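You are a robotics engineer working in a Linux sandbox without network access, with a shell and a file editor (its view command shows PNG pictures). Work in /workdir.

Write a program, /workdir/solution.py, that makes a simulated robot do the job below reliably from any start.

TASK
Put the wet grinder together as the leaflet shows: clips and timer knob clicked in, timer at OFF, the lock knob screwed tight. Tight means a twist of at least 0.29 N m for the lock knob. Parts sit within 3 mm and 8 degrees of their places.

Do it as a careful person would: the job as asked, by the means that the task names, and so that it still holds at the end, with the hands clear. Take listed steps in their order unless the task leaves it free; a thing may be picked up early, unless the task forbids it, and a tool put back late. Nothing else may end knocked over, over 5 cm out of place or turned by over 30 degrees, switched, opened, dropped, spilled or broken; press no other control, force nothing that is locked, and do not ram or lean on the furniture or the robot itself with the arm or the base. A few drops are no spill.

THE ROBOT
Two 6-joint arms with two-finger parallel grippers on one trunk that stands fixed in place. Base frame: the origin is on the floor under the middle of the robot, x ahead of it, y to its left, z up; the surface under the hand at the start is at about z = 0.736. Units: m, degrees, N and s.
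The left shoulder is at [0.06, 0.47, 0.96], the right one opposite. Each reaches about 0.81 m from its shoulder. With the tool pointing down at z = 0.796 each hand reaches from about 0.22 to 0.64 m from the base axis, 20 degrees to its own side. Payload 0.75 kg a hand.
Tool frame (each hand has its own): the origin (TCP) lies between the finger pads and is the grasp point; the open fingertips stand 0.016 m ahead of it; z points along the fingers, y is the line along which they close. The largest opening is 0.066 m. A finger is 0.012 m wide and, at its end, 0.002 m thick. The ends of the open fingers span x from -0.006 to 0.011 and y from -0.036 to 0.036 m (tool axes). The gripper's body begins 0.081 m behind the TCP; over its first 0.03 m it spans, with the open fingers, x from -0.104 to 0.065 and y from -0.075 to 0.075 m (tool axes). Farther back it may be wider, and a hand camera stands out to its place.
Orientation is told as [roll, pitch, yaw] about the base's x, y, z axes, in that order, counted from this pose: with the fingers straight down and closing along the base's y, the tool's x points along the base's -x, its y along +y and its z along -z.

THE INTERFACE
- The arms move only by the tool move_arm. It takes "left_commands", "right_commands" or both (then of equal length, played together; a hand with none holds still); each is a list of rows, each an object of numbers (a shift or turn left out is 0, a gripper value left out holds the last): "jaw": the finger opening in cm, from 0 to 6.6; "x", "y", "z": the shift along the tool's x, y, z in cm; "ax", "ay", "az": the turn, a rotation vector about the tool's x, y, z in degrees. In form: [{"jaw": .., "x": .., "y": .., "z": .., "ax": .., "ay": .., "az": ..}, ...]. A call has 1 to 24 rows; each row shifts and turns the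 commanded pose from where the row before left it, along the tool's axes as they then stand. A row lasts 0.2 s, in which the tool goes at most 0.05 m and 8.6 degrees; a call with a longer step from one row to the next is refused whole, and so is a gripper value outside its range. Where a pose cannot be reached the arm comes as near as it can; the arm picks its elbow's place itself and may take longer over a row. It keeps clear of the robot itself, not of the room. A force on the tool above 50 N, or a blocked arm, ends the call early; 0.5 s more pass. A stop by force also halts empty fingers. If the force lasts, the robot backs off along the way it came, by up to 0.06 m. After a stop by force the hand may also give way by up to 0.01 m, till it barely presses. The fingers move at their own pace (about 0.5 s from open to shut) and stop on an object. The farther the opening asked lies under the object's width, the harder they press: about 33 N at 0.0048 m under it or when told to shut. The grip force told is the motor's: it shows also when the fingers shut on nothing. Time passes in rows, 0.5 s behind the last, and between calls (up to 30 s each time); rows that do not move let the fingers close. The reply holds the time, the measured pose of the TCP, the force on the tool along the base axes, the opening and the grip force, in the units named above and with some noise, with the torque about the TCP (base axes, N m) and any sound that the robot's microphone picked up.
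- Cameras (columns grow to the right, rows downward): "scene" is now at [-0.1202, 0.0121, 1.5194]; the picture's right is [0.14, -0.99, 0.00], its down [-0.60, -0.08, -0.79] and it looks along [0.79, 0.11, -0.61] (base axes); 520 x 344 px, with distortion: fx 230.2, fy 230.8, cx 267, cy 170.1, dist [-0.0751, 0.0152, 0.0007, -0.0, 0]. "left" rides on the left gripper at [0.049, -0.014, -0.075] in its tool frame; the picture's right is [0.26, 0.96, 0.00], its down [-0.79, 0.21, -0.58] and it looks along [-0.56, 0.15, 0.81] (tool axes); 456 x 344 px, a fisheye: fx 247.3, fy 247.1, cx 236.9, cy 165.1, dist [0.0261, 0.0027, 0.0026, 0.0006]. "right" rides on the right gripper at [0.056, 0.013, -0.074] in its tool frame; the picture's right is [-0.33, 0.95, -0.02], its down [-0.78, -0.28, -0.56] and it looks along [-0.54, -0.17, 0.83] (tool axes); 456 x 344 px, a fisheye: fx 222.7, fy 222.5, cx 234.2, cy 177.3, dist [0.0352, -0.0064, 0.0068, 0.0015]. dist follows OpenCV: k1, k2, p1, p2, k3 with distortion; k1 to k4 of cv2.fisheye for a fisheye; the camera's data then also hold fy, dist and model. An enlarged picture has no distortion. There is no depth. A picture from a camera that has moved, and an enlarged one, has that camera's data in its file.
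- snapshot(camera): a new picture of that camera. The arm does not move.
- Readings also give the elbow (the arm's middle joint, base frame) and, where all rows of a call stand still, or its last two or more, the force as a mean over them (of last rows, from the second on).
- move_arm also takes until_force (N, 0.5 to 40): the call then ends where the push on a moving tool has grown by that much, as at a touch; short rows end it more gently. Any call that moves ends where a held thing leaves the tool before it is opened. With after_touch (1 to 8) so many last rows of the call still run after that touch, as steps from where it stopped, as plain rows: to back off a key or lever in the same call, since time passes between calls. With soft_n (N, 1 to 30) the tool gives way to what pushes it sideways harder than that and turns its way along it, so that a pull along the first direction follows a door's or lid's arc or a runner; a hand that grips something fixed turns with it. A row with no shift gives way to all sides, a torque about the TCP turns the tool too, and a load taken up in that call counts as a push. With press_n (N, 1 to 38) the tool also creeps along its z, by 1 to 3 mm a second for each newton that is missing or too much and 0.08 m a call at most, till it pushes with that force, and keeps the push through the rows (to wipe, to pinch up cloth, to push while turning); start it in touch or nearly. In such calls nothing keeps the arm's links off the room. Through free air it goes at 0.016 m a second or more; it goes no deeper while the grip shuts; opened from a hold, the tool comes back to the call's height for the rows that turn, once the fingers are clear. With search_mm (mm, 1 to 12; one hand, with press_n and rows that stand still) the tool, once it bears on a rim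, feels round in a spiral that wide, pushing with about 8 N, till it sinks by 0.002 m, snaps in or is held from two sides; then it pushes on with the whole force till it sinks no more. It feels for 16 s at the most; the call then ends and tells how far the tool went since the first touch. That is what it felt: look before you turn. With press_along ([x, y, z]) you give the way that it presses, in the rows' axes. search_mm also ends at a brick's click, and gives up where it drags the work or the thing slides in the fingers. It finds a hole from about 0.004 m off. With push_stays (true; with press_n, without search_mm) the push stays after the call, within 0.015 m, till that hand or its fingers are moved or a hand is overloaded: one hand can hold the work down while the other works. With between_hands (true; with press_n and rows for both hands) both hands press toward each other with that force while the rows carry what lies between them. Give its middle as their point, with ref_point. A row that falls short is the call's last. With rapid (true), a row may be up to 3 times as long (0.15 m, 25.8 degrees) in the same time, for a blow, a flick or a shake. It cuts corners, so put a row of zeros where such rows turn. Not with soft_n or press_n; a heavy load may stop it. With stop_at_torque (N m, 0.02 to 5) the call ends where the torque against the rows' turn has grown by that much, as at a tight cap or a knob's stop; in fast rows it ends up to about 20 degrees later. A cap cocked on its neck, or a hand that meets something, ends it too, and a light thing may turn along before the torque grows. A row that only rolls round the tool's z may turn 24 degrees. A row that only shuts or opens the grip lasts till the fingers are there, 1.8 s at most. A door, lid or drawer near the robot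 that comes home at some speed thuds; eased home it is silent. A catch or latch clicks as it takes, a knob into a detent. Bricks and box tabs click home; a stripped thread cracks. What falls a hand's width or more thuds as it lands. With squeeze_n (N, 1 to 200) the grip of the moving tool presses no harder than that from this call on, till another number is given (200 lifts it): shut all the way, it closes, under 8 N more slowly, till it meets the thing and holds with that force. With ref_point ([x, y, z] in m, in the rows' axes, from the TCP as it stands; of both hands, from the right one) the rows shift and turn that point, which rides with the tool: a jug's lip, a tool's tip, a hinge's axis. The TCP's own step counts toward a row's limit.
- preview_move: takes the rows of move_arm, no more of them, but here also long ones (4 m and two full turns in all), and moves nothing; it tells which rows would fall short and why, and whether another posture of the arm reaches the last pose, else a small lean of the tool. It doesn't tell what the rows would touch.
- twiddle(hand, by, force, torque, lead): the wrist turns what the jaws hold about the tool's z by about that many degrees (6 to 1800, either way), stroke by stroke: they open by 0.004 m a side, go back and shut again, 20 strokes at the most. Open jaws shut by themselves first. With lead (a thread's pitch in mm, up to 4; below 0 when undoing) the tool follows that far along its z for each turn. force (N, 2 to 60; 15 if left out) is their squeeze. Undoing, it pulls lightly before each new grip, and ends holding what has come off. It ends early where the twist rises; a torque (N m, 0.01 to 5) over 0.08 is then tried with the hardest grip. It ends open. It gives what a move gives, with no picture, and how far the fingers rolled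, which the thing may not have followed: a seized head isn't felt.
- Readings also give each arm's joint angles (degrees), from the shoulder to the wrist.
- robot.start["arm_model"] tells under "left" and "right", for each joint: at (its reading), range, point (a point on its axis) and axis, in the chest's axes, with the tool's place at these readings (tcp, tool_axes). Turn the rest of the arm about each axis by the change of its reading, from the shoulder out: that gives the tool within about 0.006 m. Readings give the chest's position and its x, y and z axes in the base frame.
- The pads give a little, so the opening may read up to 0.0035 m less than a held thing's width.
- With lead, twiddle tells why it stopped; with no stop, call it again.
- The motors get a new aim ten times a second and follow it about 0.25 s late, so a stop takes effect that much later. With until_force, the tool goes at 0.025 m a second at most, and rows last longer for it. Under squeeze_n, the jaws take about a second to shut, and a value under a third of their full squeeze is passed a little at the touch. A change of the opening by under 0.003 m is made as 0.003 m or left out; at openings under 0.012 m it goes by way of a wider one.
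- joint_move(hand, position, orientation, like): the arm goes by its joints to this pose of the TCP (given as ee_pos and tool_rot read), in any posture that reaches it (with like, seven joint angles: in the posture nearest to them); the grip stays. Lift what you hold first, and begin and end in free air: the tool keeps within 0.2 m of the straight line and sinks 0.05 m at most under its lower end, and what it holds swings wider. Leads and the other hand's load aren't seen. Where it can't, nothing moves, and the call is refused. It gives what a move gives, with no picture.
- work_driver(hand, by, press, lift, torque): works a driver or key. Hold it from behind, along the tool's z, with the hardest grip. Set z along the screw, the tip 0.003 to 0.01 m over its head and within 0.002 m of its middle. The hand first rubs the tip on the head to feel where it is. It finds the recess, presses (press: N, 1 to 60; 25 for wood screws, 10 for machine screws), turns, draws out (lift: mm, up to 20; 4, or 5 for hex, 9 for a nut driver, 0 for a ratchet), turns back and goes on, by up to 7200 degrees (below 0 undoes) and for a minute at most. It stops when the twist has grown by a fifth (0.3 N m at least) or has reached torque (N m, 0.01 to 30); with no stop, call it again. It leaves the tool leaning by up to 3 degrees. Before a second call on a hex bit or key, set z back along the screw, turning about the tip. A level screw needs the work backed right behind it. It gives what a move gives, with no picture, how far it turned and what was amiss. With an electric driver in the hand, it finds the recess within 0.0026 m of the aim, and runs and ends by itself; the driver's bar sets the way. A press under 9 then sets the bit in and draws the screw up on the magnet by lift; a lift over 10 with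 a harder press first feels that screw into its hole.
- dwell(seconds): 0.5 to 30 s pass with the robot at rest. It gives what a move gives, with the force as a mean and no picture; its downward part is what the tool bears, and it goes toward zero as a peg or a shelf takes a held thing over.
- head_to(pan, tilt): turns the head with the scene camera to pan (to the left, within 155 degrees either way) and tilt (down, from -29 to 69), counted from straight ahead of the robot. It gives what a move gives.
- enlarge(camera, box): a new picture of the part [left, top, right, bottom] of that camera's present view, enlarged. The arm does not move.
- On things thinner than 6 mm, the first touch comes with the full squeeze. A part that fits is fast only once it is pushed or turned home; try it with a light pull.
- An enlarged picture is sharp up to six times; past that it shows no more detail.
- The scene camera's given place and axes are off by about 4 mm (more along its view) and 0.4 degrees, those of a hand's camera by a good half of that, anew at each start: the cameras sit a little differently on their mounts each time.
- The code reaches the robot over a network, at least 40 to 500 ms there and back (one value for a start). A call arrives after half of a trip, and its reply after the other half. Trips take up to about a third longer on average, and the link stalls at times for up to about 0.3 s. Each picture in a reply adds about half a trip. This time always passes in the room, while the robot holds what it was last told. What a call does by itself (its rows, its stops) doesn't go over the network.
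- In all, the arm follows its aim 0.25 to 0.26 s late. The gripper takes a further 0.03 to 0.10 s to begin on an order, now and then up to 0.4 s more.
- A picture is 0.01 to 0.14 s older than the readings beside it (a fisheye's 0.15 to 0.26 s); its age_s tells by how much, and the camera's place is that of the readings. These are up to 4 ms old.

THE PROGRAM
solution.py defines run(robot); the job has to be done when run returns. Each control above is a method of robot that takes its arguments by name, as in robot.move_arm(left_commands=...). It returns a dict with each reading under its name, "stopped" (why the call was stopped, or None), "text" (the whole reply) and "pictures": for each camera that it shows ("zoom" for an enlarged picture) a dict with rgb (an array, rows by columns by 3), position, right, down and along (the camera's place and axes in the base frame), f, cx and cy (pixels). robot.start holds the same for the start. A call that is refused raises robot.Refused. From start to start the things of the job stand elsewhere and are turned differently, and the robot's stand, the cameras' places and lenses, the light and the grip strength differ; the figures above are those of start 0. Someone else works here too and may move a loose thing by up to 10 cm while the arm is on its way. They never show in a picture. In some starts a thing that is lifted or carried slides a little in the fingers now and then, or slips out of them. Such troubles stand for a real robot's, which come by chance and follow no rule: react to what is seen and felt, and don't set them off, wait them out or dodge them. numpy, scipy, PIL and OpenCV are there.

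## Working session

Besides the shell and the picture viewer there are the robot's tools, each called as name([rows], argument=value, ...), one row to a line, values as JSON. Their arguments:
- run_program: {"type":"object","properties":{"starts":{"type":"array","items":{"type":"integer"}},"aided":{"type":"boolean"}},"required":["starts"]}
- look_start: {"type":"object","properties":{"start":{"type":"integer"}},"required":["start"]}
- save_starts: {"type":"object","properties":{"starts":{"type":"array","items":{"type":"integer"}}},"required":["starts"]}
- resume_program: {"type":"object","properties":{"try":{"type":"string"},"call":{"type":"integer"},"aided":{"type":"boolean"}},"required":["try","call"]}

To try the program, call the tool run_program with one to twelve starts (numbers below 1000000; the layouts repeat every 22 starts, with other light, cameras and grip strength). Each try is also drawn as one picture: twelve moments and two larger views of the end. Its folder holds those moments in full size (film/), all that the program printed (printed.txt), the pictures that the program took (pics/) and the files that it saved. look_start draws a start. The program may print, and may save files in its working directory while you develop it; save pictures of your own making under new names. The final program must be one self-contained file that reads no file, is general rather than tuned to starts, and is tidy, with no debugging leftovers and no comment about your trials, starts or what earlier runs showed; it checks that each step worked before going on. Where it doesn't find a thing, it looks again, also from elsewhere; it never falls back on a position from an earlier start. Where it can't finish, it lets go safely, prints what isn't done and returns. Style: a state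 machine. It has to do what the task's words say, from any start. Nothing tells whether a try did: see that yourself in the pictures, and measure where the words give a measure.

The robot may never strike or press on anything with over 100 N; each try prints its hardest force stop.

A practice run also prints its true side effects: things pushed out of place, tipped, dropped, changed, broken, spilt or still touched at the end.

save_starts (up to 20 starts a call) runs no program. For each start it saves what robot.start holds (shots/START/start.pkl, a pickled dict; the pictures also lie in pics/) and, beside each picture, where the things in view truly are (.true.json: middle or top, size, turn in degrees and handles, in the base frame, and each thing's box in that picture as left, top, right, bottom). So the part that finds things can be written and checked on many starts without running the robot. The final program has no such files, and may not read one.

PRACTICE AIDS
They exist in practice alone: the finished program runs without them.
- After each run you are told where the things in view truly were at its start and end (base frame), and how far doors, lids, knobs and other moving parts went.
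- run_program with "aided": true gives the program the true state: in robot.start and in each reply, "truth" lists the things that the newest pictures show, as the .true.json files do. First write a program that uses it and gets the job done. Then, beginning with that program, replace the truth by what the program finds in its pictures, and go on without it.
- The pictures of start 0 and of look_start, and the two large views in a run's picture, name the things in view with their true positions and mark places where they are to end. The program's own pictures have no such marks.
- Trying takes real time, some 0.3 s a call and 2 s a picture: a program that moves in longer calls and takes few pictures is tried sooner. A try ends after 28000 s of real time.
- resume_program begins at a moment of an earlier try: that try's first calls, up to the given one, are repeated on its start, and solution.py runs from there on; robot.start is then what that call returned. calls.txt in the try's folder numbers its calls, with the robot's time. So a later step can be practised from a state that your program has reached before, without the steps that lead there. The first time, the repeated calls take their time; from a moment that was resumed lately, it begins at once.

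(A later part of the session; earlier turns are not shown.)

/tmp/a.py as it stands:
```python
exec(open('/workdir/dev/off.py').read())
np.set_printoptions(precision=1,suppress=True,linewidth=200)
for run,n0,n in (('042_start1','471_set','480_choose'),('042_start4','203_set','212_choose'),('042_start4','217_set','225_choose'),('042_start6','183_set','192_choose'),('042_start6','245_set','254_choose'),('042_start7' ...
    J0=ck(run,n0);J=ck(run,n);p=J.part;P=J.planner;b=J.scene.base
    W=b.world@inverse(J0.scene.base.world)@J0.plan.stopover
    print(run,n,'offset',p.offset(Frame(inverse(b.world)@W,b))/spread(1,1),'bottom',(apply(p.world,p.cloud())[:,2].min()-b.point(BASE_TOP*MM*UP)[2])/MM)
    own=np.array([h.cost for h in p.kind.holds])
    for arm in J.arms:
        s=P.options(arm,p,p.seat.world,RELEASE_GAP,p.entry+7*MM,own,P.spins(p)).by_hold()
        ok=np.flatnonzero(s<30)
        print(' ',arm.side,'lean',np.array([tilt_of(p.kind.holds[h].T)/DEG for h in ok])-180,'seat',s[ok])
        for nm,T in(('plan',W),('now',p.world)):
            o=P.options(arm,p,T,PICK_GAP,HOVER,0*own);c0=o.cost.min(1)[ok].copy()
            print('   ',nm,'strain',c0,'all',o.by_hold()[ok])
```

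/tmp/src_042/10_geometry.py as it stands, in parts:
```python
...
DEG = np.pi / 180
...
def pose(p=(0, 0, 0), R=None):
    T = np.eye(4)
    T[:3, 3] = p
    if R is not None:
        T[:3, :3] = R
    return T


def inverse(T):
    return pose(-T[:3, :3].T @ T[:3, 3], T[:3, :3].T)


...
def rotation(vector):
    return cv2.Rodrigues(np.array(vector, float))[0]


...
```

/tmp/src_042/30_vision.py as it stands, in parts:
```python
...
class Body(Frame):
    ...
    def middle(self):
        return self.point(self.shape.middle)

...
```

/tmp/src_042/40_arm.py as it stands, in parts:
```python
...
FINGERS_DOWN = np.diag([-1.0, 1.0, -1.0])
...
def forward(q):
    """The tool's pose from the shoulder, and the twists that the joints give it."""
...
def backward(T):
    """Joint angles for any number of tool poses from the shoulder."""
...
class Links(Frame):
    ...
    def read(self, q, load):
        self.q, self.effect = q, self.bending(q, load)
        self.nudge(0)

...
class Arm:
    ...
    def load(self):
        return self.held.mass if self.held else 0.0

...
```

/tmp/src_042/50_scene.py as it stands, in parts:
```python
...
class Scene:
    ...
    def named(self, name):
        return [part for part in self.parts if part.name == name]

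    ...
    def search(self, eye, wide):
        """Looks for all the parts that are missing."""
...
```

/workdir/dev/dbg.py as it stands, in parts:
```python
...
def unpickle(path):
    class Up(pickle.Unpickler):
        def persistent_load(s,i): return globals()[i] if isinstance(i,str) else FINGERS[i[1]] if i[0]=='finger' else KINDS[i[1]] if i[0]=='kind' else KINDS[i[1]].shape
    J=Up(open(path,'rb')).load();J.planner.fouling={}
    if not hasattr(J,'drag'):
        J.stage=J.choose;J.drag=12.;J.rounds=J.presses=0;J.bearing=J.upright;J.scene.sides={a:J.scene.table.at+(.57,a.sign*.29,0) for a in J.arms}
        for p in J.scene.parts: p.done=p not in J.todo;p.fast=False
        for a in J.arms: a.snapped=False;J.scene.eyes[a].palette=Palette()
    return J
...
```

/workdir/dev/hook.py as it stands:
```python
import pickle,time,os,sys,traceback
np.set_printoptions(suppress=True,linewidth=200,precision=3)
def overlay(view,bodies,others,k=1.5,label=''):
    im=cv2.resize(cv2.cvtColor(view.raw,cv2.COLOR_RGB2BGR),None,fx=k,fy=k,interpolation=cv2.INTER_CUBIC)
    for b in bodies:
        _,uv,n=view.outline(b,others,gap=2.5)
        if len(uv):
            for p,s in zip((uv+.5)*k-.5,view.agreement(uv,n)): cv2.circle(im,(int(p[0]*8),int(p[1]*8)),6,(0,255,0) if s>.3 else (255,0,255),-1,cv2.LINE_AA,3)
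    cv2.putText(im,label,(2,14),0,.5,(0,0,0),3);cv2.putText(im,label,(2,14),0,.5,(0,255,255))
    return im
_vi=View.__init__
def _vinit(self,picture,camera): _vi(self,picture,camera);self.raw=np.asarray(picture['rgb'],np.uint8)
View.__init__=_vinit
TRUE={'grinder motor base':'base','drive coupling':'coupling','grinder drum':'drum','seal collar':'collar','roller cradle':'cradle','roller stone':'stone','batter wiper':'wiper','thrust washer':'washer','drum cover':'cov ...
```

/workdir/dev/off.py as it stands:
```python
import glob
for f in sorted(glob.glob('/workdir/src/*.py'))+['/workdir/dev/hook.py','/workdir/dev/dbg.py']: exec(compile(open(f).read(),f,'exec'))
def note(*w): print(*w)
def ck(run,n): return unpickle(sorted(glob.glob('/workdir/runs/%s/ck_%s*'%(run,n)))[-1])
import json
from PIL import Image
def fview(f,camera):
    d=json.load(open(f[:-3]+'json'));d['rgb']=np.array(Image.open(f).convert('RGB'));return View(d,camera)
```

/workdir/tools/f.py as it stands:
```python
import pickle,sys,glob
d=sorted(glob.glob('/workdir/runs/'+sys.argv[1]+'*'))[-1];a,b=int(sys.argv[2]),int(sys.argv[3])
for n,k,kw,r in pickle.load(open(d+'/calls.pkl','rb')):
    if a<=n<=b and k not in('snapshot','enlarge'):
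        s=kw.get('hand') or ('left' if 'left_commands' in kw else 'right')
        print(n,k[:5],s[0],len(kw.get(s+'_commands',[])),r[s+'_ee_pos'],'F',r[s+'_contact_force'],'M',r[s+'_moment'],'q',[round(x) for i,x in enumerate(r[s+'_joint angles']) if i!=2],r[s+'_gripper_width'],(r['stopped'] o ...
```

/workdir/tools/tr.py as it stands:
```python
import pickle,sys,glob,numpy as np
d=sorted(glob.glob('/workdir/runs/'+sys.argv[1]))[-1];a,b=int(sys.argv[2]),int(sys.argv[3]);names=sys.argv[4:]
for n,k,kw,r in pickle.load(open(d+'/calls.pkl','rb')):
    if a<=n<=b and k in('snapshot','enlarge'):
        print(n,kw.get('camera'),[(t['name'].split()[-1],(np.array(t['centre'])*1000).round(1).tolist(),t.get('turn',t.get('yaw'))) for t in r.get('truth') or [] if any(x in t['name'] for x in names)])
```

```bash
cd /workdir && sed -i "s/if not hasattr(J,'drag'):/if hasattr(J,'upright') and not hasattr(J,'drag'):/" dev/dbg.py && python /tmp/a.py; cat src/10_geometry.py | sed -n 1,120p
```

```text
042_start1 480_choose offset [-0.9  1.  -2.1  0.8  1.1  0.1] bottom -2.7022482596921193
  left lean [-4.  0. -4. -8.] seat [ 7.6  9.6  8.6 21.2]
    plan strain [1.4 0.8 0.7 0.7] all [inf inf inf inf]
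    now strain [1.4 0.8 0.7 0.7] all [inf inf inf inf]
  right lean [-12.  -8.  -4.   0.  -4.  -8. -12. -16.  -8.  -8. -12. -12. -16. -24. -28. -28. -32. -32.] seat [ 3.5  2.7  3.8  9.3  5.8  3.7  3.8 10.8  2.4  2.8  4.3  4.  11.3  6.5  1.7 12.7  1.3 11.6]
    plan strain [0.9 1.  1.  1.1 0.7 0.7 0.6 0.6 0.9 0.7 0.9 0.6 0.6 0.7 0.6 0.4 0.5 0.4] all [inf inf inf inf inf inf inf inf inf inf inf inf inf 1.4 1.4 inf 1.3 inf]
    now strain [0.9 1.  1.  inf 0.7 0.7 0.6 0.6 1.  0.7 0.9 0.6 0.6 0.7 0.6 0.5 0.6 0.4] all [inf inf inf inf inf inf inf inf inf inf inf inf inf inf inf inf inf inf]
042_start4 212_choose offset [ 0.3 -0.5 -1.9 -0.3 -1.3  1. ] bottom -1.994905514164369
  left lean [-12.  -8.  -4.   0.  -4.  -8. -12. -16.  -8.  -8. -12. -12. -16. -24. -24. -28. -28. -32. -32.] seat [ 3.5  2.2  2.7  4.   4.1  2.9  3.4  9.3  2.2  2.5  4.3  3.8 10.9  5.  17.1  2.7 18.   2.4 11.7]
    plan strain [inf inf inf inf inf inf inf inf inf inf inf inf inf inf inf inf inf inf inf] all [inf inf inf inf inf inf inf inf inf inf inf inf inf inf inf inf inf inf inf]
    now strain [inf inf inf inf inf inf inf inf inf inf inf inf inf inf inf inf inf inf inf] all [inf inf inf inf inf inf inf inf inf inf inf inf inf inf inf inf inf inf inf]
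  right lean [ -8.  -4.   0.  -4.  -8. -12.  -8.  -8. -12. -28. -32.] seat [ 3.4  3.1  4.4  4.6  3.8  8.4  3.9  3.7 10.8  4.4  1.7]
    plan strain [1.8 1.9 1.  0.9 0.9 0.9 1.8 0.9 0.9 1.3 1.2] all [inf inf inf inf inf inf 9.1 inf inf 1.5 1.3]
    now strain [1.8 1.9 0.9 0.9 0.9 0.9 1.8 0.9 0.9 1.3 1.2] all [ inf  inf  inf  inf  inf  inf 77.5  inf  inf 35.8 35.6]
042_start4 225_choose offset [-1.8 -2.  -2.9  0.7 -0.4 -0.4] bottom -3.2574282209408834
  left lean [-12.  -8.  -4.   0.  -4.  -8. -12. -16.  -8.  -8. -12. -12. -16. -24. -24. -28. -28. -32. -32.] seat [ 3.5  2.2  2.7  4.   4.2  2.9  3.4  9.4  2.2  2.6  4.3  3.8 11.   5.  17.   2.7 17.8  2.4 11.6]
    plan strain [inf inf inf inf inf inf inf inf inf inf inf inf inf inf inf inf inf inf inf] all [inf inf inf inf inf inf inf inf inf inf inf inf inf inf inf inf inf inf inf]
    now strain [inf inf inf inf inf inf inf inf inf inf inf inf inf inf inf inf inf inf inf] all [inf inf inf inf inf inf inf inf inf inf inf inf inf inf inf inf inf inf inf]
  right lean [ -8.  -4.   0.  -4.  -8. -12.  -8.  -8. -28. -32.] seat [3.2 3.1 4.4 4.7 3.9 8.8 3.7 3.8 4.3 1.6]
    plan strain [inf inf 1.5 1.5 1.5 1.5 inf 1.5 2.1 2. ] all [inf inf inf inf inf inf inf inf 2.4 2.2]
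    now strain [inf inf 1.5 1.5 1.5 1.5 inf 1.5 2.3 2.1] all [inf inf inf inf inf inf inf inf inf inf]
042_start6 192_choose offset [-0.9 -0.5 -1.   0.1 -0.   0.2] bottom -0.9676510120059101
  left lean [-16. -12.  -8.  -4.   0.  -4.  -8. -12. -16.  -8.  -8. -12. -12. -16. -16. -20. -20. -24. -28. -32.] seat [ 4.3  2.3  2.   2.6  4.6  3.8  2.7  3.1  7.6  2.   2.2  2.4  2.7  5.4  5.7  5.2 27.1  1.5  1.   1.1]
    plan strain [inf inf inf inf inf inf inf inf inf inf inf inf inf inf inf inf inf inf inf inf] all [inf inf inf inf inf inf inf inf inf inf inf inf inf inf inf inf inf inf inf inf]
    now strain [inf inf inf inf inf inf inf inf inf inf inf inf inf inf inf inf inf inf inf inf] all [inf inf inf inf inf inf inf inf inf inf inf inf inf inf inf inf inf inf inf inf]
  right lean [ -8.  -4.   0.  -4.  -8. -12.  -8.  -8. -28. -28. -32. -32.] seat [ 2.6  1.1  2.9  2.7  2.3  9.8  3.5  2.3  5.4 10.5  3.7  7.8]
    plan strain [1.3 1.4 0.8 0.7 0.7 0.7 1.3 0.7 0.9 0.5 0.8 0.5] all [  inf   inf   inf   inf   inf   inf   inf   inf  80.8   2.3 103.2  15.2]
    now strain [1.4 1.4 0.8 0.7 0.7 0.7 1.3 0.7 0.9 0.5 0.8 0.5] all [ inf  inf  inf  inf  inf  inf  inf  inf 61.7 56.7 81.  56.2]
042_start6 254_choose offset [ 3.3  0.1 -2.4  0.5 -0.4 -0. ] bottom -2.695297465496016
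  left lean [-16. -12.  -8.  -4.  -8. -12. -16.  -8.  -8. -12. -12. -16. -16. -24. -28. -32.] seat [ 3.2  2.8  4.1  7.9 12.7  4.4 16.5  2.2  3.9  2.3  2.8  3.7  5.7  2.4  1.2  1.1]
    plan strain [inf inf inf inf inf inf inf inf inf inf inf inf inf inf inf inf] all [inf inf inf inf inf inf inf inf inf inf inf inf inf inf inf inf]
    now strain [inf inf inf inf inf inf inf inf inf inf inf inf inf inf inf inf] all [inf inf inf inf inf inf inf inf inf inf inf inf inf inf inf inf]
  right lean [-12.  -8.  -4.  -8. -12.  -8.  -8. -12. -28. -32. -32.] seat [ 8.   3.7  6.3 11.7  7.   2.4  3.1  6.8  7.6  4.1  7.8]
    plan strain [0.8 0.8 inf inf 0.5 0.8 inf 0.5 0.6 0.5 0.3] all [ inf  inf  inf  inf  inf 26.1  inf  inf  2.1  2.1  1.9]
    now strain [0.8 inf inf inf 0.5 inf inf 0.5 0.6 0.5 0.3] all [inf inf inf inf inf inf inf inf inf inf inf]
042_start7 213_choose offset [ 0.8  0.6 -3.7 -0.8  0.9  0.5] bottom -3.8249643115397802
  left lean [-12.  -8.  -4.   0.  -4.  -8. -12.  -8.  -8. -12. -12. -24. -28. -28. -32.] seat [ 6.2  2.3  3.3  9.1 14.5  4.5  4.9  2.2  2.9  8.   5.4  8.5  3.7 15.1  3.1]
    plan strain [inf inf inf inf inf inf inf inf inf inf inf inf inf inf inf] all [inf inf inf inf inf inf inf inf inf inf inf inf inf inf inf]
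    now strain [inf inf inf inf inf inf inf inf inf inf inf inf inf inf inf] all [inf inf inf inf inf inf inf inf inf inf inf inf inf inf inf]
  right lean [-16. -12.  -8.  -4.   0.  -4.  -8. -12. -16.  -8.  -8. -12. -12. -16. -16. -20. -24. -28. -32.] seat [ 5.9  2.8  2.7  3.9 10.  15.   4.9  3.6  6.6  2.3  3.1  2.9  3.3  7.4  5.9  5.3  1.5  1.2  1.3]
    plan strain [inf inf inf inf inf inf inf inf inf inf inf inf inf inf inf 0.7 0.6 0.6 0.5] all [inf inf inf inf inf inf inf inf inf inf inf inf inf inf inf 2.  1.9 1.8 1.7]
    now strain [inf inf inf inf inf inf inf inf inf inf inf inf inf inf inf 0.7 0.7 0.6 0.5] all [inf inf inf inf inf inf inf inf inf inf inf inf inf inf inf inf inf inf inf]
import re
from operator import itemgetter

import cv2
import numpy as np
from scipy.spatial import ConvexHull
from scipy.spatial.transform import Rotation

MM = 0.001
DEG = np.pi / 180
UP, FLAT = np.array([0.0, 0.0, 1.0]), np.array([1.0, 1.0, 0.0])
first = itemgetter(0)


# ---------------------------------------------------------------- poses

def rot_x(a):
    c, s = np.cos(a), np.sin(a)
    return np.array([[1, 0, 0], [0, c, -s], [0, s, c]])


def rot_y(a):
    c, s = np.cos(a), np.sin(a)
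    return np.array([[c, 0, s], [0, 1, 0], [-s, 0, c]])


def rot_z(a):
    c, s = np.cos(a), np.sin(a)
    return np.array([[c, -s, 0], [s, c, 0], [0, 0, 1]])


def pose(p=(0, 0, 0), R=None):
    T = np.eye(4)
    T[:3, 3] = p
    if R is not None:
        T[:3, :3] = R
    return T


def inverse(T):
    return pose(-T[:3, :3].T @ T[:3, 3], T[:3, :3].T)


def apply(T, points):
    return np.asarray(points, float) @ T[:3, :3].T + T[:3, 3]


def shifted(T, by):
    return pose(T[:3, 3] + by, T[:3, :3])


def about(point, R):
    """The turn R about a point."""
    return pose(point - R @ point, R)


def rotation(vector):
    return cv2.Rodrigues(np.array(vector, float))[0]


def nudged(T, twist):
    """T shifted and turned about its own origin, in its parent's axes."""
    return pose(T[:3, 3] + twist[:3], rotation(twist[3:]) @ T[:3, :3])


def difference(A, B):
    """The twist that nudges B into A."""
    return np.r_[A[:3, 3] - B[:3, 3], Rotation.from_matrix(A[:3, :3] @ B[:3, :3].T).as_rotvec()]


def unit(v):
    return v / (np.linalg.norm(v, axis=-1, keepdims=True) + 1e-12)


def wrap(a, period=2 * np.pi):
    return (a + period / 2) % period - period / 2


def yaw_of(T):
    return np.arctan2(T[1, 0] - T[0, 1], T[0, 0] + T[1, 1])


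def tilt_of(T):
    return np.arccos(np.clip(T[2, 2], -1, 1))


def heading_of(v):
    return np.arctan2(v[1], v[0])


def spread(shift, turn):
    """Standard deviations of a pose from mm and degrees, each one number or three."""
    return np.r_[np.broadcast_to(shift, 3) * MM, np.broadcast_to(turn, 3) * DEG]


# ---------------------------------------------------------------- solids (sizes are given in mm)

class Block:
    """A convex solid, the hull of its corners."""

    def __init__(self, corners, drawn=True):
        self.corners = np.array(corners, float) * MM
        self.drawn = drawn
        self.hull = ConvexHull(self.corners)
        self.planes = np.unique(self.hull.equations.round(7), axis=0)

    def distance(self, points):
        return (points @ self.planes[:, :3].T + self.planes[:, 3]).max(-1)

    def hides(self, points, eye):
        start = points @ self.planes[:, :3].T + self.planes[:, 3]
        rise = self.planes[:, :3] @ eye + self.planes[:, 3] - start
        t = -start / np.where(np.abs(rise) < 1e-12, 1e-12, rise)
        return np.where(rise < 0, t, 0).max(1) < np.where(rise >= 0, t, 1).min(1)

    def edges(self):
        """Rows of point, direction and the normals of the two faces that meet there."""
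        rows = []
        for i, face in enumerate(self.hull.simplices):
            for k, j in enumerate(self.hull.neighbors[i]):
```

```bash
cd /workdir && sed -i "s/t.get('turn',t.get('yaw')))/t.get('yaw'),t.get('tilt'))/" tools/tr.py && python tools/tr.py 042_start7 196 218 cradle drum base | cut -c1-220; python tools/f.py 042_start7 204 213; python - <<'E'
# unexplained cradle turns / base moves in all runs
import pickle,glob,re,numpy as np
for s in range(12):
    d='/workdir/runs/042_start%d'%s;st={}
    for l in open(d+'/log.txt'):
        w=l.split()
        if len(w)>3 and w[2]=='==': st[int(w[0])]=w[3]+' '+w[4]
    last={};out=[]
    for n,k,kw,r in pickle.load(open(d+'/calls.pkl','rb')):
        if k not in('snapshot','enlarge'): continue
        S=st[max(x for x in st if x<n)]
        for t in r.get('truth') or []:
            if t['name'] in('roller cradle','grinder motor base'):
                if t['name'] in last and not re.search('pull_base|cradle',S):
                    a=last[t['name']];dy=(t['yaw']-a['yaw']+180)%360-180;dp=np.linalg.norm(np.subtract(t['centre'],a['centre']))*1000
                    if abs(dy)>3 or dp>3.5: out.append('%d %s %s %.0f° %.0fmm'%(n,S,t['name'][-4:],dy,dp))
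                last[t['name']]=t
    print(s,'; '.join(out))
E
```

```text
198 right [('base', [442.0, -11.0, 842.0], 86.0, 0), ('drum', [421.0, -9.0, 870.0], -50.0, 0), ('cradle', [421.0, -9.0, 878.0], -93.0, 0), ('cover', [629.0, 339.0, 759.0], -143.0, 0)]
201 right [('base', [442.0, -11.0, 842.0], 86.0, 0), ('drum', [421.0, -9.0, 870.0], -50.0, 0), ('cradle', [421.0, -9.0, 878.0], -93.0, 0), ('cover', [629.0, 339.0, 759.0], -143.0, 0)]
207 right [('base', [442.0, -11.0, 842.0], 86.0, 0), ('drum', [421.0, -9.0, 870.0], -50.0, 0), ('cradle', [421.0, -9.0, 878.0], -93.0, 0), ('cover', [629.0, 339.0, 759.0], -143.0, 0)]
208 right [('base', [442.0, -11.0, 842.0], 86.0, 0), ('drum', [421.0, -9.0, 870.0], -50.0, 0), ('cradle', [421.0, -9.0, 878.0], -93.0, 0), ('cover', [629.0, 339.0, 759.0], -143.0, 0)]
213 right [('base', [442.0, -11.0, 842.0], 86.0, 0), ('drum', [421.0, -9.0, 870.0], -50.0, 0), ('cradle', [421.0, -9.0, 878.0], -93.0, 0), ('cover', [629.0, 339.0, 759.0], -143.0, 0)]
217 scene [('base', [442.0, -11.0, 842.0], 86.0, 0), ('drum', [421.0, -9.0, 870.0], -50.0, 0), ('cradle', [421.0, -9.0, 878.0], -93.0, 0), ('cover', [629.0, 339.0, 759.0], -143.0, 0)]
218 scene [('base', [442.0, -11.0, 842.0], 86.0, 0), ('drum', [421.0, -9.0, 870.0], -50.0, 0), ('cradle', [421.0, -9.0, 878.0], -93.0, 0), ('cover', [629.0, 339.0, 759.0], -143.0, 0)]
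204 move_ r 1 [0.4508, -0.2257, 0.7644] F [0.9, 0.3, 7.2] M [-0.17, 0.09, 0.09] q [31, 34, 103, 5, 33, -27] 0.0228 
205 move_ r 4 [0.453, -0.2248, 0.8003] F [2.1, 2.2, -9.6] M [0.2, -0.23, -0.07] q [31, 29, 102, 4, 38, -26] 0.0228 
206 move_ r 14 [0.5012, -0.1103, 0.8509] F [-22.1, -16.5, -0.4] M [0.08, -0.34, -0.07] q [36, 49, 52, 9, 76, -89] 0.0228 
209 move_ r 4 [0.5017, -0.1133, 0.8324] F [5.8, 5.2, 7.5] M [-0.26, 0.17, 0.05] q [35, 51, 53, 10, 75, -91] 0.0228 
210 move_ r 2 [0.502, -0.1132, 0.8345] F [-15.5, -11.7, -2.1] M [0.25, -0.21, -0.04] q [35, 51, 52, 10, 75, -91] 0.0228 
211 move_ r 1 [0.5016, -0.1136, 0.8349] F [-14.7, -10.6, -3.4] M [0.27, -0.22, -0.09] q [35, 51, 52, 10, 76, -91] 0.0308 
212 move_ r 4 [0.5011, -0.1135, 0.8703] F [0.0, -1.1, -8.2] M [0.25, -0.22, -0.05] q [35, 49, 50, 10, 80, -90] 0.0308 
0 
1 602 recover sleeve adle -4° 0mm
2 108 recover drum base 1° 7mm; 114 recover drum base 1° 6mm
3 376 recover drum base -1° 4mm
4 1131 screw lock adle -2° 4mm
5 598 recover wiper adle 13° 1mm; 609 recover wiper adle 20° 1mm
6 309 recover wiper adle -4° 1mm
7 
8 
9 
10 
11 110 recover drum base -3° 21mm; 113 recover drum base -1° 6mm; 116 recover drum base 0° 4mm; 122 recover drum base 4° 27mm
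```

```bash
cd /workdir && for s in 0 1 7; do echo "#### $s"; sed -n '/choose sleeve/,/choose washer/p' runs/042_start$s/log.txt | grep -v "== recover\|== choose\|press \|== tick\|at grip\|width" | sed 's/ base\[[^]]*\]//; s/cpu.*//; s/ ston:[^ ]*//g' | cut -d' ' -f1,3- | cut -c1-120 | head -26; done;  python - <<'E'
exec(open('/workdir/dev/off.py').read())
for s in range(12):
    print(s,end=' ')
    for f in sorted(glob.glob('runs/042_start%d/ck_*'%s),key=lambda f:int(f.split('_')[2])):
        if re.search('calibrate|choose_coupling|pick_sleeve',f):
            p=unpickle(f).scene.named('sleeve')[0];print(f.split('_')[2],p.found and p.middle.round(3).tolist(),end='; ')
    print()
E
```

```text
#### 0
407 == turn_cradle sleeve 
407 stroke right -5.6 -5.6 25.5
409   look 11 base:0.42/64 coll:0.35/13 crad:0.66/541 clip:0.07/15 
416   look 11 base:0.29/69 coll:0.37/11 crad:0.63/533 
416 turned -0.876
416 plan sleeve right 2.6 41.0 False 0.0
416 == pick sleeve 
418   look 2 slee:0.07/112  slee[-20.3, -565.7, -8.0]
418   look 2 slee:0.56/110  slee[-26.5, -566.7, -0.5]
418 TROUBLE the sleeve lies another way
422   look 9 base:0.81/180 crad:0.56/218 wipe:0.39/44 
422 plan sleeve right 3.3 19.9 False 0.0
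422 == pick sleeve 
424   look 2 base:0.95/38 slee:0.11/116  slee[-26.4, -566.7, -0.6]
424   look 2 base:0.95/38 slee:0.09/98  slee[-26.4, -566.7, -0.6]
424 TROUBLE the sleeve is not where it was
428   look 9 base:0.79/180 crad:0.58/219 wipe:0.33/44 
428 == find sleeve 
429   look 9 base:0.79/180 crad:0.57/220 wipe:0.34/44 
432 plan sleeve left 0.397 20.1 False 0.0
432 == pick sleeve 
434   look 2 slee:0.07/110  slee[4.1, 12.9, -13.3]
434   look 2 slee:0.78/109  slee[-3.8, 6.7, -4.9]
440 == carry sleeve 
441 == align sleeve 
442   look 13 base:0.32/62 crad:0.66/297 slee:0.75/103  slee[1.7, 4.5, -2.3]
#### 1
578 == turn_cradle sleeve 
578 stroke right -80.5 -80.5 24.9
580   look 9 base:0.43/70 crad:0.62/736 
586   look 10 base:0.30/69 crad:0.62/745 
586 turned -0.267
586 plan sleeve right 1.5 45.0 False 0.0
586 == pick sleeve 
588   look 2 slee:0.14/99 
588   look 2 slee:0.08/93 
588 TROUBLE the sleeve is not where it was
592   look 8 base:0.85/179 crad:0.50/205 
592 == find sleeve 
593   look 8 base:0.85/179 crad:0.52/205 
596 plan sleeve right 84.0 86.0 False 0.0
596 == pick sleeve 
597 TROUBLE the right arm was stopped: stopped in row 24 (right hand): the force on the tool passed its limit at 50 N (t
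602   look 8 base:0.86/179 crad:0.44/203 wipe:0.27/41 
602 plan sleeve right 104.0 91.4 True 0.0
602 == pick sleeve 
603 TROUBLE the right arm was stopped: stopped in row 24 (right hand): the force on the tool passed its limit at 50 N (t
608   look 8 base:0.85/179 crad:0.42/203 clip:0.39/29 wipe:0.12/41 wipe:0.30/51 
608 TROUBLE no hold brings the sleeve to its place
609   look 8 base:0.85/179 crad:0.40/203 clip:0.40/29 wipe:0.08/41 wipe:0.32/51 
609 plan sleeve right 113.8 91.4 True 0.0
609 == pick sleeve 
610 TROUBLE the right arm was stopped: stopped in row 24 (right hand): the force on the tool passed its limit at 50 N (t
#### 7
340 plan sleeve right 6.2 35.7 False 0.0
340 == pick sleeve 
341 TROUBLE the right arm was stopped: stopped in row 21 (right hand): the force on the tool passed its limit at 50 N (t
346   look 8 base:0.82/199 crad:0.53/264 
346 plan sleeve right 6.2 35.7 False 0.0
346 == pick sleeve 
346 TROUBLE the right arm does not reach that far
350   look 8 base:0.82/171 crad:0.49/266 
350 plan sleeve right 6.2 35.7 False 0.0
350 == pick sleeve 
350 TROUBLE the right arm does not reach that far
354   look 8 base:0.82/171 crad:0.50/265 
354 plan sleeve right 6.2 35.7 False 0.0
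354 == pick sleeve 
354 TROUBLE the right arm does not reach that far
358   look 8 base:0.82/171 crad:0.50/265 
358 plan sleeve right 6.2 35.7 False 0.0
358 == pick sleeve 
358 TROUBLE the right arm does not reach that far
362   look 8 base:0.82/171 crad:0.50/265 
362 == finish sleeve 
362 SKIP sleeve
0 011 False; 065 [0.61, -0.134, 0.753]; 083 [0.61, -0.134, 0.754]; 416 [0.616, -0.13, 0.748]; 422 [0.61, -0.131, 0.755]; 432 [0.64, 0.449, 0.742]; 
1 013 False; 338 [0.391, -0.323, 0.758]; 355 [0.391, -0.323, 0.758]; 586 [0.391, -0.323, 0.758]; 596 [0.39, -0.093, 0.858]; 602 [0.39, -0.093, 0.858]; 609 [0.39, -0.093, 0.858]; 
2 012 [0.507, 0.429, 0.744]; 049 [0.504, 0.43, 0.743]; 068 [0.504, 0.43, 0.743]; 
3 011 False; 318 False; 338 False; 
4 012 False; 051 [0.502, 0.408, 0.754]; 069 [0.502, 0.408, 0.754]; 398 [0.502, 0.41, 0.755]; 420 [0.306, -0.033, 0.827]; 432 [0.306, -0.036, 0.828]; 
5 014 [0.485, 0.399, 0.756]; 237 [0.484, 0.399, 0.76]; 256 [0.484, 0.398, 0.761]; 665 [0.482, 0.399, 0.761]; 
6 013 [0.516, 0.408, 0.758]; 051 [0.523, 0.406, 0.761]; 070 [0.523, 0.406, 0.761]; 341 [0.522, 0.406, 0.762]; 
7 015 False; 072 [0.678, -0.264, 0.753]; 090 [0.679, -0.264, 0.754]; 340 [0.679, -0.263, 0.754]; 346 [0.679, -0.263, 0.754]; 350 [0.679, -0.263, 0.755]; 354 [0.679, -0.263, 0.755]; 358 [0.679, -0.263, 0.755]; 
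8 013 [0.264, 0.462, 0.775]; 048 [0.263, 0.46, 0.777]; 064 [0.263, 0.461, 0.777]; 
9 012 False; 111 [0.458, -0.141, 0.834]; 129 [0.458, -0.141, 0.834]; 384 [0.458, -0.141, 0.835]; 394 [0.515, 0.344, 0.759]; 
10 013 [0.537, 0.297, 0.761]; 051 [0.543, 0.299, 0.759]; 064 [0.543, 0.299, 0.759]; 068 [0.543, 0.299, 0.759]; 069 [0.543, 0.299, 0.759]; 070 [0.543, 0.299, 0.759]; 071 [0.543, 0.299, 0.759]; 
11 012 False; 051 [0.612, 0.383, 0.763]; 072 [0.612, 0.382, 0.764]; 
```

```bash
cd /workdir && python tools/rows.py 042_start7 341 | tail -12; python tools/f.py 042_start7 341 346; sed -n '/choose stone/,/choose clip/p' runs/042_start6/log.txt | grep "plan\|TROU\|==" | cut -c1-100 | head -24 | tail -14;  python tools/f.py 042_start6 155 164; python tools/rows.py 042_start6 158 161; sed -n '/choose stone/,$p' runs/042_start8/log.txt | grep "plan" | cut -c1-100;  python tools/f.py 042_start8 120 171 | grep -v "joint\| 1 \["
```

```text
   11 [  24.5   50.7   32.3   15.6   77.8 -107.4] [ 0.613 -0.16   0.958]
   12 [  20.4   51.5   31.3   20.6   77.8 -105.7] [ 0.63  -0.184  0.961]
   13 [  16.3   52.4   30.2   25.6   77.7 -103.9] [ 0.647 -0.21   0.966]
   14 [  12.2   53.2   29.1   30.6   77.7 -102.2] [ 0.662 -0.238  0.972]
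   15 [   8.    54.    28.    35.7   77.7 -100.4] [ 0.677 -0.268  0.979]
   16 [   7.6   57.3   27.6   35.9   77.3 -100.3] [ 0.68  -0.272  0.945]
   17 [   8.    61.1   27.3   35.1   76.4 -101.2] [ 0.681 -0.27   0.904]
   18 [   8.1   64.7   28.6   35.2   74.2 -102.7] [ 0.68  -0.27   0.858]
   19 [   8.1   67.8   27.5   35.8   72.4 -104.1] [ 0.683 -0.269  0.831]
   20 [   8.1   69.2   28.6   36.1   71.  -105.1] [ 0.68  -0.269  0.81 ]
   21 [   8.1   69.2   28.6   36.1   71.  -105.1] [ 0.68  -0.269  0.81 ]
 to [   7.9   68.7   27.3   35.7   72.1 -104.8] [0.6829, -0.272, 0.8221] [-18.5, -2.1, 1.2] row 21 (right hand): the force on the tool passed
341 move_ r 21 [0.6829, -0.272, 0.8221] F [-18.5, -2.1, 1.2] M [0.08, -0.17, -0.11] q [8, 69, 27, 36, 72, -105] 0.0344 row 21 (right hand): the force on the tool passed its limit
342 move_ r 1 [0.6832, -0.272, 0.8221] F [14.3, 1.3, 3.0] M [-0.1, 0.31, 0.15] q [8, 69, 27, 36, 72, -105] 0.0412 
343 joint r 0 [0.683, -0.2718, 0.8235] F [-21.0, -2.4, -1.8] M [0.09, -0.25, -0.16] q [8, 69, 27, 36, 72, -105] 0.0412 
344 move_ r 18 [0.2532, -0.443, 1.0801] F [9.5, 2.6, 6.4] M [0.13, -0.27, 0.0] q [9, -32, 116, -1, 95, 5] 0.0412 
345 joint r 0 [0.2521, -0.4429, 1.0796] F [1.3, -1.9, 4.4] M [0.06, 0.05, 0.01] q [9, -32, 116, -1, 95, 6] 0.0412 
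151 315s plan stone right 3.4 24.0 False 0.0
151 315s == pick stone cpu 54
157 331s == carry stone cpu 54
158 333s TROUBLE the right arm was stopped: stopped in row 5 (right hand): the force on the tool pas
158 333s == recover stone cpu 55
159 333s == carry stone cpu 55
161 338s TROUBLE the right arm was stopped: stopped in row 6 (right hand): the force on the tool pas
161 338s == recover stone cpu 56
162 338s == carry stone cpu 56
165 347s == align stone cpu 57
171 357s == insert stone cpu 58
172 360s == release stone cpu 58
176 364s == choose stone cpu 59
176 364s == tick_off stone cpu 59
155 move_ r 4 [0.5177, -0.1813, 0.7973] F [3.1, 0.8, 4.8] M [-0.15, 0.32, 0.21] q [24, 42, 81, 29, 49, -78] 0.066 
156 move_ r 1 [0.5177, -0.1812, 0.797] F [1.9, -0.8, 8.3] M [0.04, 0.35, 0.17] q [24, 42, 81, 29, 48, -79] 0.0538 
157 move_ r 4 [0.5095, -0.1854, 0.8018] F [17.9, 8.8, -31.3] M [0.14, -0.33, -0.15] q [24, 42, 80, 28, 52, -76] 0.0538 
158 move_ r 24 [0.4966, -0.1926, 0.806] F [2.8, 2.7, -1.0] M [-0.15, 0.29, 0.16] q [24, 42, 79, 25, 59, -73] 0.0538 row 5 (right hand): the force on the tool passed its limit 
160 joint r 0 [0.4965, -0.1936, 0.805] F [2.7, 0.5, -7.0] M [0.03, 0.26, 0.05] q [24, 42, 79, 25, 58, -73] 0.0538 
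161 move_ r 24 [0.4867, -0.1993, 0.8248] F [2.2, 1.5, -1.1] M [-0.05, 0.38, 0.08] q [24, 41, 76, 22, 67, -68] 0.0538 row 6 (right hand): the force on the tool passed its limit 
163 joint r 0 [0.4869, -0.2007, 0.8241] F [4.6, 0.9, -6.6] M [0.06, 0.29, 0.1] q [24, 41, 76, 22, 67, -68] 0.0538 
164 move_ r 24 [0.4068, 0.0333, 1.0538] F [-8.6, -12.8, -8.7] M [-0.32, 0.35, 0.0] q [56, 36, 43, -2, 74, -21] 0.0538 
158 from [ 24.5  41.6  80.5  27.5  52.3 -76.4] [0.5095, -0.1854, 0.8018] [17.9, 8.8, -31.3]
   1 [ 24.5  37.   79.4  27.1  53.3 -75.4] [ 0.522 -0.18   0.85 ]
   2 [ 24.5  35.2  78.8  26.4  55.4 -74.1] [ 0.52  -0.18   0.868]
   3 [ 24.5  33.1  77.9  25.5  58.2 -72.6] [ 0.519 -0.181  0.891]
   4 [ 24.5  31.2  76.5  24.7  61.1 -71. ] [ 0.517 -0.182  0.913]
   5 [ 24.5  29.6  74.8  24.   64.2 -69.5] [ 0.516 -0.182  0.936]
   6 [ 24.5  28.2  72.7  23.4  67.4 -68. ] [ 0.514 -0.183  0.959]
 to [ 24.5  41.5  79.2  25.   58.6 -72.9] [0.4966, -0.1926, 0.806] [2.8, 2.7, -1.0] row 5 (right hand): the force on the tool passed 
161 from [ 24.4  41.5  79.3  24.6  58.4 -72.9] [0.4965, -0.1936, 0.805] [2.7, 0.5, -7.0]
   1 [ 24.5  37.   78.   24.7  59.6 -72. ] [ 0.508 -0.187  0.853]
   2 [ 24.5  35.3  77.4  24.1  61.8 -70.9] [ 0.507 -0.188  0.87 ]
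   3 [ 24.5  33.3  76.3  23.5  64.6 -69.6] [ 0.506 -0.188  0.893]
   4 [ 24.5  31.5  74.9  22.9  67.5 -68.3] [ 0.504 -0.189  0.915]
   5 [ 24.5  30.   73.1  22.5  70.6 -66.9] [ 0.502 -0.19   0.938]
   6 [ 24.5  28.6  70.9  22.   73.9 -65.6] [ 0.501 -0.191  0.96 ]
   7 [ 24.4  27.6  68.3  21.7  77.3 -64.2] [ 0.499 -0.191  0.983]
 to [ 24.4  40.7  76.5  22.3  66.7 -68.5] [0.4867, -0.1993, 0.8248] [2.2, 1.5, -1.1] row 6 (right hand): the force on the tool passed 
127 254s plan stone right 8.8 9.2 True 0.0
149 299s plan stone left 4.0 28.0 False 0.0
121 move_ r 2 [0.4002, 0.0869, 0.9957] F [0.5, -0.3, 4.8] M [-0.29, 0.27, 0.07] q [56, 40, 48, 9, 58, -17] 0.0242 
122 move_ r 8 [0.4004, 0.0875, 0.9567] F [3.1, 4.4, 6.2] M [-0.38, 0.16, 0.08] q [56, 42, 52, 10, 53, -18] 0.0242 
123 move_ r 5 [0.4006, 0.0889, 0.9245] F [6.4, 9.7, 14.3] M [-0.42, 0.26, 0.12] q [56, 43, 56, 11, 48, -20] 0.0242 
124 move_ r 2 [0.4004, 0.0887, 0.9246] F [14.8, 21.3, 2.3] M [-0.34, 0.25, 0.1] q [56, 43, 57, 11, 47, -20] 0.0242 
126 move_ r 4 [0.4009, 0.087, 0.9575] F [0.2, 0.6, -8.9] M [0.34, -0.17, -0.05] q [56, 42, 52, 10, 53, -18] 0.0322 
128 move_ r 17 [0.5285, -0.1896, 0.8413] F [3.8, 2.9, 4.1] M [-0.25, 0.31, 0.0] q [34, 50, 54, -10, 81, -56] 0.066 
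130 move_ r 2 [0.5277, -0.189, 0.8279] F [4.1, 2.3, 4.4] M [-0.15, 0.35, -0.06] q [35, 51, 54, -11, 80, -56] 0.066 
131 move_ r 4 [0.5265, -0.1881, 0.7936] F [4.0, 3.3, 5.2] M [-0.26, 0.24, -0.02] q [35, 54, 56, -11, 75, -55] 0.066 
133 move_ r 4 [0.5207, -0.1924, 0.7999] F [22.9, 15.0, -23.5] M [0.26, -0.32, 0.02] q [35, 54, 55, -11, 79, -55] 0.0555 
134 move_ r 22 [0.5105, -0.1991, 0.8112] F [6.8, 4.2, -1.7] M [-0.25, 0.19, -0.03] q [35, 54, 53, -10, 85, -56] 0.0555 row 6 (right hand): the force on the tool passed its limit 
137 move_ r 22 [0.4985, -0.2064, 0.824] F [6.4, 5.4, -1.8] M [-0.27, 0.22, 0.01] q [35, 53, 52, -10, 91, -57] 0.0555 row 6 (right hand): the force on the tool passed its limit 
140 move_ r 22 [0.4917, -0.2109, 0.8354] F [6.3, 3.9, -1.1] M [-0.27, 0.19, 0.04] q [35, 53, 51, -10, 95, -57] 0.0555 row 5 (right hand): the force on the tool passed its limit 
143 move_ r 23 [0.3754, -0.1243, 0.81] F [2.3, 1.5, -0.4] M [-0.32, 0.24, 0.04] q [48, 40, 79, -1, 70, 10] 0.0555 
145 move_ r 5 [0.3779, -0.1217, 0.7918] F [-12.0, -13.6, 4.4] M [-0.31, 0.38, -0.04] q [48, 42, 79, -1, 68, 10] 0.0555 
146 move_ r 2 [0.3785, -0.1203, 0.7931] F [-9.9, -8.3, -6.4] M [0.24, -0.38, 0.03] q [48, 42, 78, -1, 68, 10] 0.0555 
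148 move_ r 4 [0.3802, -0.1187, 0.8291] F [-0.6, -0.8, -8.6] M [0.39, -0.18, -0.06] q [48, 39, 77, -1, 73, 10] 0.0635 
150 move_ r 15 [0.2536, -0.4447, 1.0858] F [9.4, 2.9, 6.7] M [0.09, -0.24, 0.02] q [10, -31, 114, -3, 97, 12] 0.0635 
152 move_ l 24 [0.3687, -0.1244, 0.8372] F [3.7, -6.4, 5.5] M [0.31, 0.24, 0.07] q [65, 56, 46, -10, 50, -72] 0.066 
154 move_ l 2 [0.3689, -0.1256, 0.8266] F [-11.7, 23.0, 2.5] M [0.34, 0.09, 0.13] q [65, 58, 46, -10, 49, -72] 0.066 
155 move_ l 4 [0.3675, -0.124, 0.7888] F [-3.2, 7.3, 6.0] M [0.26, 0.2, 0.04] q [65, 60, 48, -10, 45, -71] 0.066 
156 move_ l 2 [0.3682, -0.1254, 0.7885] F [-12.4, 30.2, 3.5] M [-0.3, -0.1, -0.03] q [65, 61, 46, -10, 45, -71] 0.066 
158 move_ l 5 [0.3654, -0.1203, 0.7891] F [13.8, -29.1, -27.5] M [-0.32, -0.16, -0.04] q [65, 61, 45, -10, 49, -72] 0.0552 
159 move_ l 24 [0.3616, -0.1104, 0.8019] F [4.3, -9.6, -0.3] M [0.25, 0.27, 0.03] q [65, 61, 42, -9, 57, -73] 0.0552 row 6 (left hand): the arm was blocked; the commanded pose 
162 move_ l 24 [0.3584, -0.1044, 0.8447] F [-0.6, 2.7, -0.2] M [0.26, 0.22, 0.06] q [65, 61, 32, -8, 71, -75] 0.0552 row 7 (left hand): the force on the tool passed its limit a
165 move_ l 24 [0.3562, -0.1014, 0.8666] F [5.4, -11.1, -0.4] M [0.26, 0.21, 0.06] q [65, 61, 28, -8, 76, -76] 0.0552 row 6 (left hand): the force on the tool passed its limit a
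168 move_ l 24 [0.3529, -0.0947, 0.8614] F [-10.9, 23.8, -7.7] M [-0.3, -0.03, -0.06] q [65, 61, 28, -8, 78, -76] 0.0552 row 5 (left hand): the force on the tool passed its limit a
171 move_ l 24 [0.3511, -0.0919, 0.8626] F [3.2, -7.2, 0.0] M [0.36, 0.11, 0.01] q [65, 61, 28, -8, 79, -76] 0.0552 row 4 (left hand): the force on the tool passed its limit a
```

```bash
cd /workdir && cat tools/rowdata.py; cat > /tmp/a.py <<'E'
exec(open('/workdir/dev/off.py').read())
out=[]
for d in sorted(glob.glob('runs/04[02]_start*'),key=lambda d:(int(d.split('start')[1]),d)):
    st={}
    for l in open(d+'/log.txt'):
        w=l.split()
        if len(w)>3 and w[2]=='==': st[int(w[0])]=(w[3],w[4])
    L=pickle.load(open(d+'/calls.pkl','rb'));aim={};prev=None
    for n,k,kw,r in L:
        if k=='joint_move': aim[kw['hand']]=pose(kw['position'],Rotation.from_euler('xyz',kw['orientation'],degrees=True).as_matrix()@FINGERS_DOWN)
        if k=='move_arm':
            s='left' if 'left_commands' in kw else 'right';sg=1 if s=='left' else -1;root=pose((.06,sg*.47,.96))
            Q=lambda r:np.array(r[s+'_joint angles'])[[0,1,3,4,5,6]]*[-sg,1,1,-sg,1,-sg]
            if s in aim:
                A=[]
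                for w in kw[s+'_commands']:
                    aim[s]=aim[s]@pose([w.get(c,0)/100 for c in 'xyz'],rotation(np.radians([w.get('a'+c,0) for c in 'xyz'])));A.append(np.degrees(backward(inverse(root)@aim[s])))
                m=re.search(r'row (\d+)',r['stopped'] or '')
                if m: A=A[:int(m[1])];del aim[s]
                S=st[max(x for x in st if x<n)]
                out.append(dict(run=d[5:],n=n,t=r['time_s'],side=s,q0=Q(prev),q1=Q(r),aims=np.array(A),state=S[0],part=S[1],grip=r[s+'_grip_force'],w=r[s+'_gripper_width'],stop=r['stopped'],F=r[s+'_contact_force']))
        if 'left_ee_pos' in r: prev=r
pickle.dump(out,open('/tmp/moves.pkl','wb'))
E
python /tmp/a.py; cat > /tmp/b.py <<'E'
exec(open('/workdir/dev/off.py').read())
M=pickle.load(open('/tmp/moves.pkl','rb'))
def W(q): q=np.radians(q);return 6.1*np.sin(q[1]+11.2*DEG)+3.7*np.sin(q[1]+q[2])+0.2
def R(q): return -forward(np.radians(q))[1][2,1]
for s in range(12):
  for side in('left','right'):
    m=[x for x in M if x['run'].endswith('start%d'%s) and x['side']==side]
    e=[x for x in m if x['grip']<5 and not x['stop'] and W(x['q1'])>7.5]
    up=[x['q1'][1]-x['aims'][-1][1] for x in e if x['state'] in('release','set_aside','turn_cradle') and len(x['aims']) in(4,5) and x['q1'][1]<x['q0'][1]-.5]
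    dn=[x['q1'][1]-x['aims'][-1][1] for x in e if x['state']=='pick' and len(x['aims']) in(4,5) and x['q1'][1]>x['q0'][1]+1]
    o=''
    for part in('drum','stone'):
        h=[x for x in m if x['part']==part and x['grip']>5 and x['state'] in('pick','carry') and len(x['aims'])>1]
        o+=' %s '%part*bool(h)+' '.join('%.1f/%.2f:%.1f%s'%(W(x['q0']),R(x['q0']),x['q1'][1]-x['aims'][-1][1],'S' if x['stop'] else 's' if x['q0'][1]-x['q1'][1]<.5 else '') for x in h if x['state']=='pick' or x['stop'])
    print(s,side[0],'up %.2f dn %.2f'%(np.median(up),np.median(dn)),o[:230])
E
python /tmp/b.py 2>/dev/null
```

```text
# per-row aim joints for all calls of runs -> /tmp/rows.pkl
import sys
exec(open('/workdir/dev/off.py').read())
OUT=[]
for d in sorted(glob.glob('/workdir/runs/%s*'%sys.argv[1])):
  L=pickle.load(open(d+'/calls.pkl','rb'));aim={};prev=None
  for n,k,kw,r in L:
    if k=='joint_move': aim[kw['hand']]=pose(kw['position'],Rotation.from_euler('xyz',kw['orientation'],degrees=True).as_matrix()@FINGERS_DOWN)
    if k=='move_arm':
        s='left' if 'left_commands' in kw else 'right';sg=1 if s=='left' else -1;root=pose((.06,sg*.47,.96))
        Q=lambda r:np.degrees(backward(inverse(root)@pose(r[s+'_ee_pos'],Rotation.from_euler('xyz',r[s+'_tool_rot'],degrees=True).as_matrix()@FINGERS_DOWN)))
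        m=re.search(r'row (\d+)',r['stopped'] or '')
        if s in aim:
            A=[np.degrees(backward(inverse(root)@aim[s]))]
            for i,w in enumerate(kw[s+'_commands']):
                aim[s]=aim[s]@pose([w.get(c,0)/100 for c in 'xyz'],rotation(np.radians([w.get('a'+c,0) for c in 'xyz'])))
                if not m or i<int(m[1]): A.append(np.degrees(backward(inverse(root)@aim[s])))
            OUT.append(dict(run=d.split('/')[-1],n=n,s=s,A=np.array(A),q0=Q(prev),q=Q(r),F=np.array(r[s+'_contact_force']),M=np.array(r[s+'_moment']),w=r[s+'_gripper_width'],g=r[s+'_grip_force'],stop=r['stopped'],dt=r['time_s']-prev['time_s'],text=r['text']))
            if m: aim.pop(s)
    if 'left_ee_pos' in r: prev=r
pickle.dump(OUT,open('/tmp/rows.pkl','wb'))
0 l up 3.10 dn 0.35  drum 6.3/0.46:4.5 6.2/0.46:1.3s 6.3/0.47:9.6S 6.4/0.46:9.7S 6.5/0.47:9.5S 6.6/0.48:9.1S 6.3/0.46:8.6S 6.3/0.46:4.6
0 r up 2.77 dn 0.22  stone 9.2/0.59:3.7 8.8/0.53:2.9
1 l up 2.39 dn 0.61  drum 5.1/0.38:3.3
1 r up 2.65 dn 0.39  stone 8.6/0.53:4.0 8.8/0.54:3.7
2 l up 2.68 dn nan  drum 6.1/0.32:3.3
2 r up 2.88 dn 0.50  drum 8.6/0.59:8.0S 8.7/0.59:8.6S 8.8/0.60:8.9S 8.8/0.60:8.7S
3 l up 2.58 dn 0.51  drum 6.5/0.36:3.9 6.4/0.36:1.1s 5.3/0.38:3.2 8.3/0.57:7.5S 8.3/0.57:8.5S 8.4/0.57:6.8S 8.4/0.57:6.9S
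3 r up 2.63 dn 0.28 
4 l up 2.88 dn 0.44  drum 5.0/0.36:3.9 4.8/0.37:1.2s 4.9/0.36:3.4
4 r up 2.95 dn 0.20  stone 8.2/0.50:3.4 8.1/0.50:0.7s 8.7/0.54:3.7 8.6/0.54:0.7s 8.2/0.50:3.2 8.9/0.54:3.5
5 l up 2.56 dn 0.37  drum 4.9/0.36:3.0
5 r up 3.07 dn 0.30  stone 7.8/0.48:3.7 8.0/0.52:3.8
6 l up 2.87 dn 0.14  drum 4.5/0.34:2.9 4.3/0.34:0.9s 4.5/0.34:3.1
6 r up 3.05 dn 0.23  stone 8.1/0.50:4.0 8.1/0.50:0.8s 8.1/0.50:3.8 8.2/0.54:6.7 8.2/0.53:11.9S 8.2/0.51:12.1S
7 l up 2.70 dn 0.13  drum 6.5/0.37:3.5 6.4/0.38:1.0s 8.2/0.57:6.1S 8.3/0.49:5.1S 8.3/0.46:5.1S 6.3/0.37:3.6
7 r up 2.86 dn 0.27  stone 8.5/0.52:3.1 8.8/0.56:3.4 9.0/0.62:3.6
8 l up 2.76 dn -0.11  drum 3.4/0.27:3.0 3.2/0.28:0.6s 3.7/0.27:3.1 stone 9.5/0.67:6.8s 9.6/0.66:10.8S
8 r up 2.82 dn 0.33  stone 8.2/0.52:3.9 8.1/0.52:0.7s 9.3/0.59:5.5S 9.2/0.59:5.4S 9.2/0.54:6.5s
9 l up 2.50 dn 0.13  drum 4.9/0.35:3.5 4.8/0.35:0.8s 8.7/0.61:1.7S 4.9/0.35:3.1
9 r up 2.57 dn -0.01  stone 7.7/0.46:2.7 7.2/0.43:2.3
10 l up 3.13 dn nan  drum 6.7/0.45:4.4 6.6/0.46:1.2s
10 r up 2.73 dn 0.65  stone 7.5/0.46:3.8 7.4/0.45:0.7s 7.1/0.43:3.4 7.0/0.43:0.6s 9.1/0.56:11.6S 9.1/0.55:11.8S 9.1/0.56:11.6S
11 l up 2.62 dn 0.71  drum 5.9/0.44:4.0 5.8/0.45:1.1s 6.1/0.44:3.9 8.6/0.62:6.8s 8.7/0.62:9.0S 8.8/0.64:9.2S 8.8/0.65:9.6S 8.8/0.65:9.5S
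11 r up 2.67 dn 0.38  stone 7.9/0.49:3.2 7.8/0.49:0.2s
```

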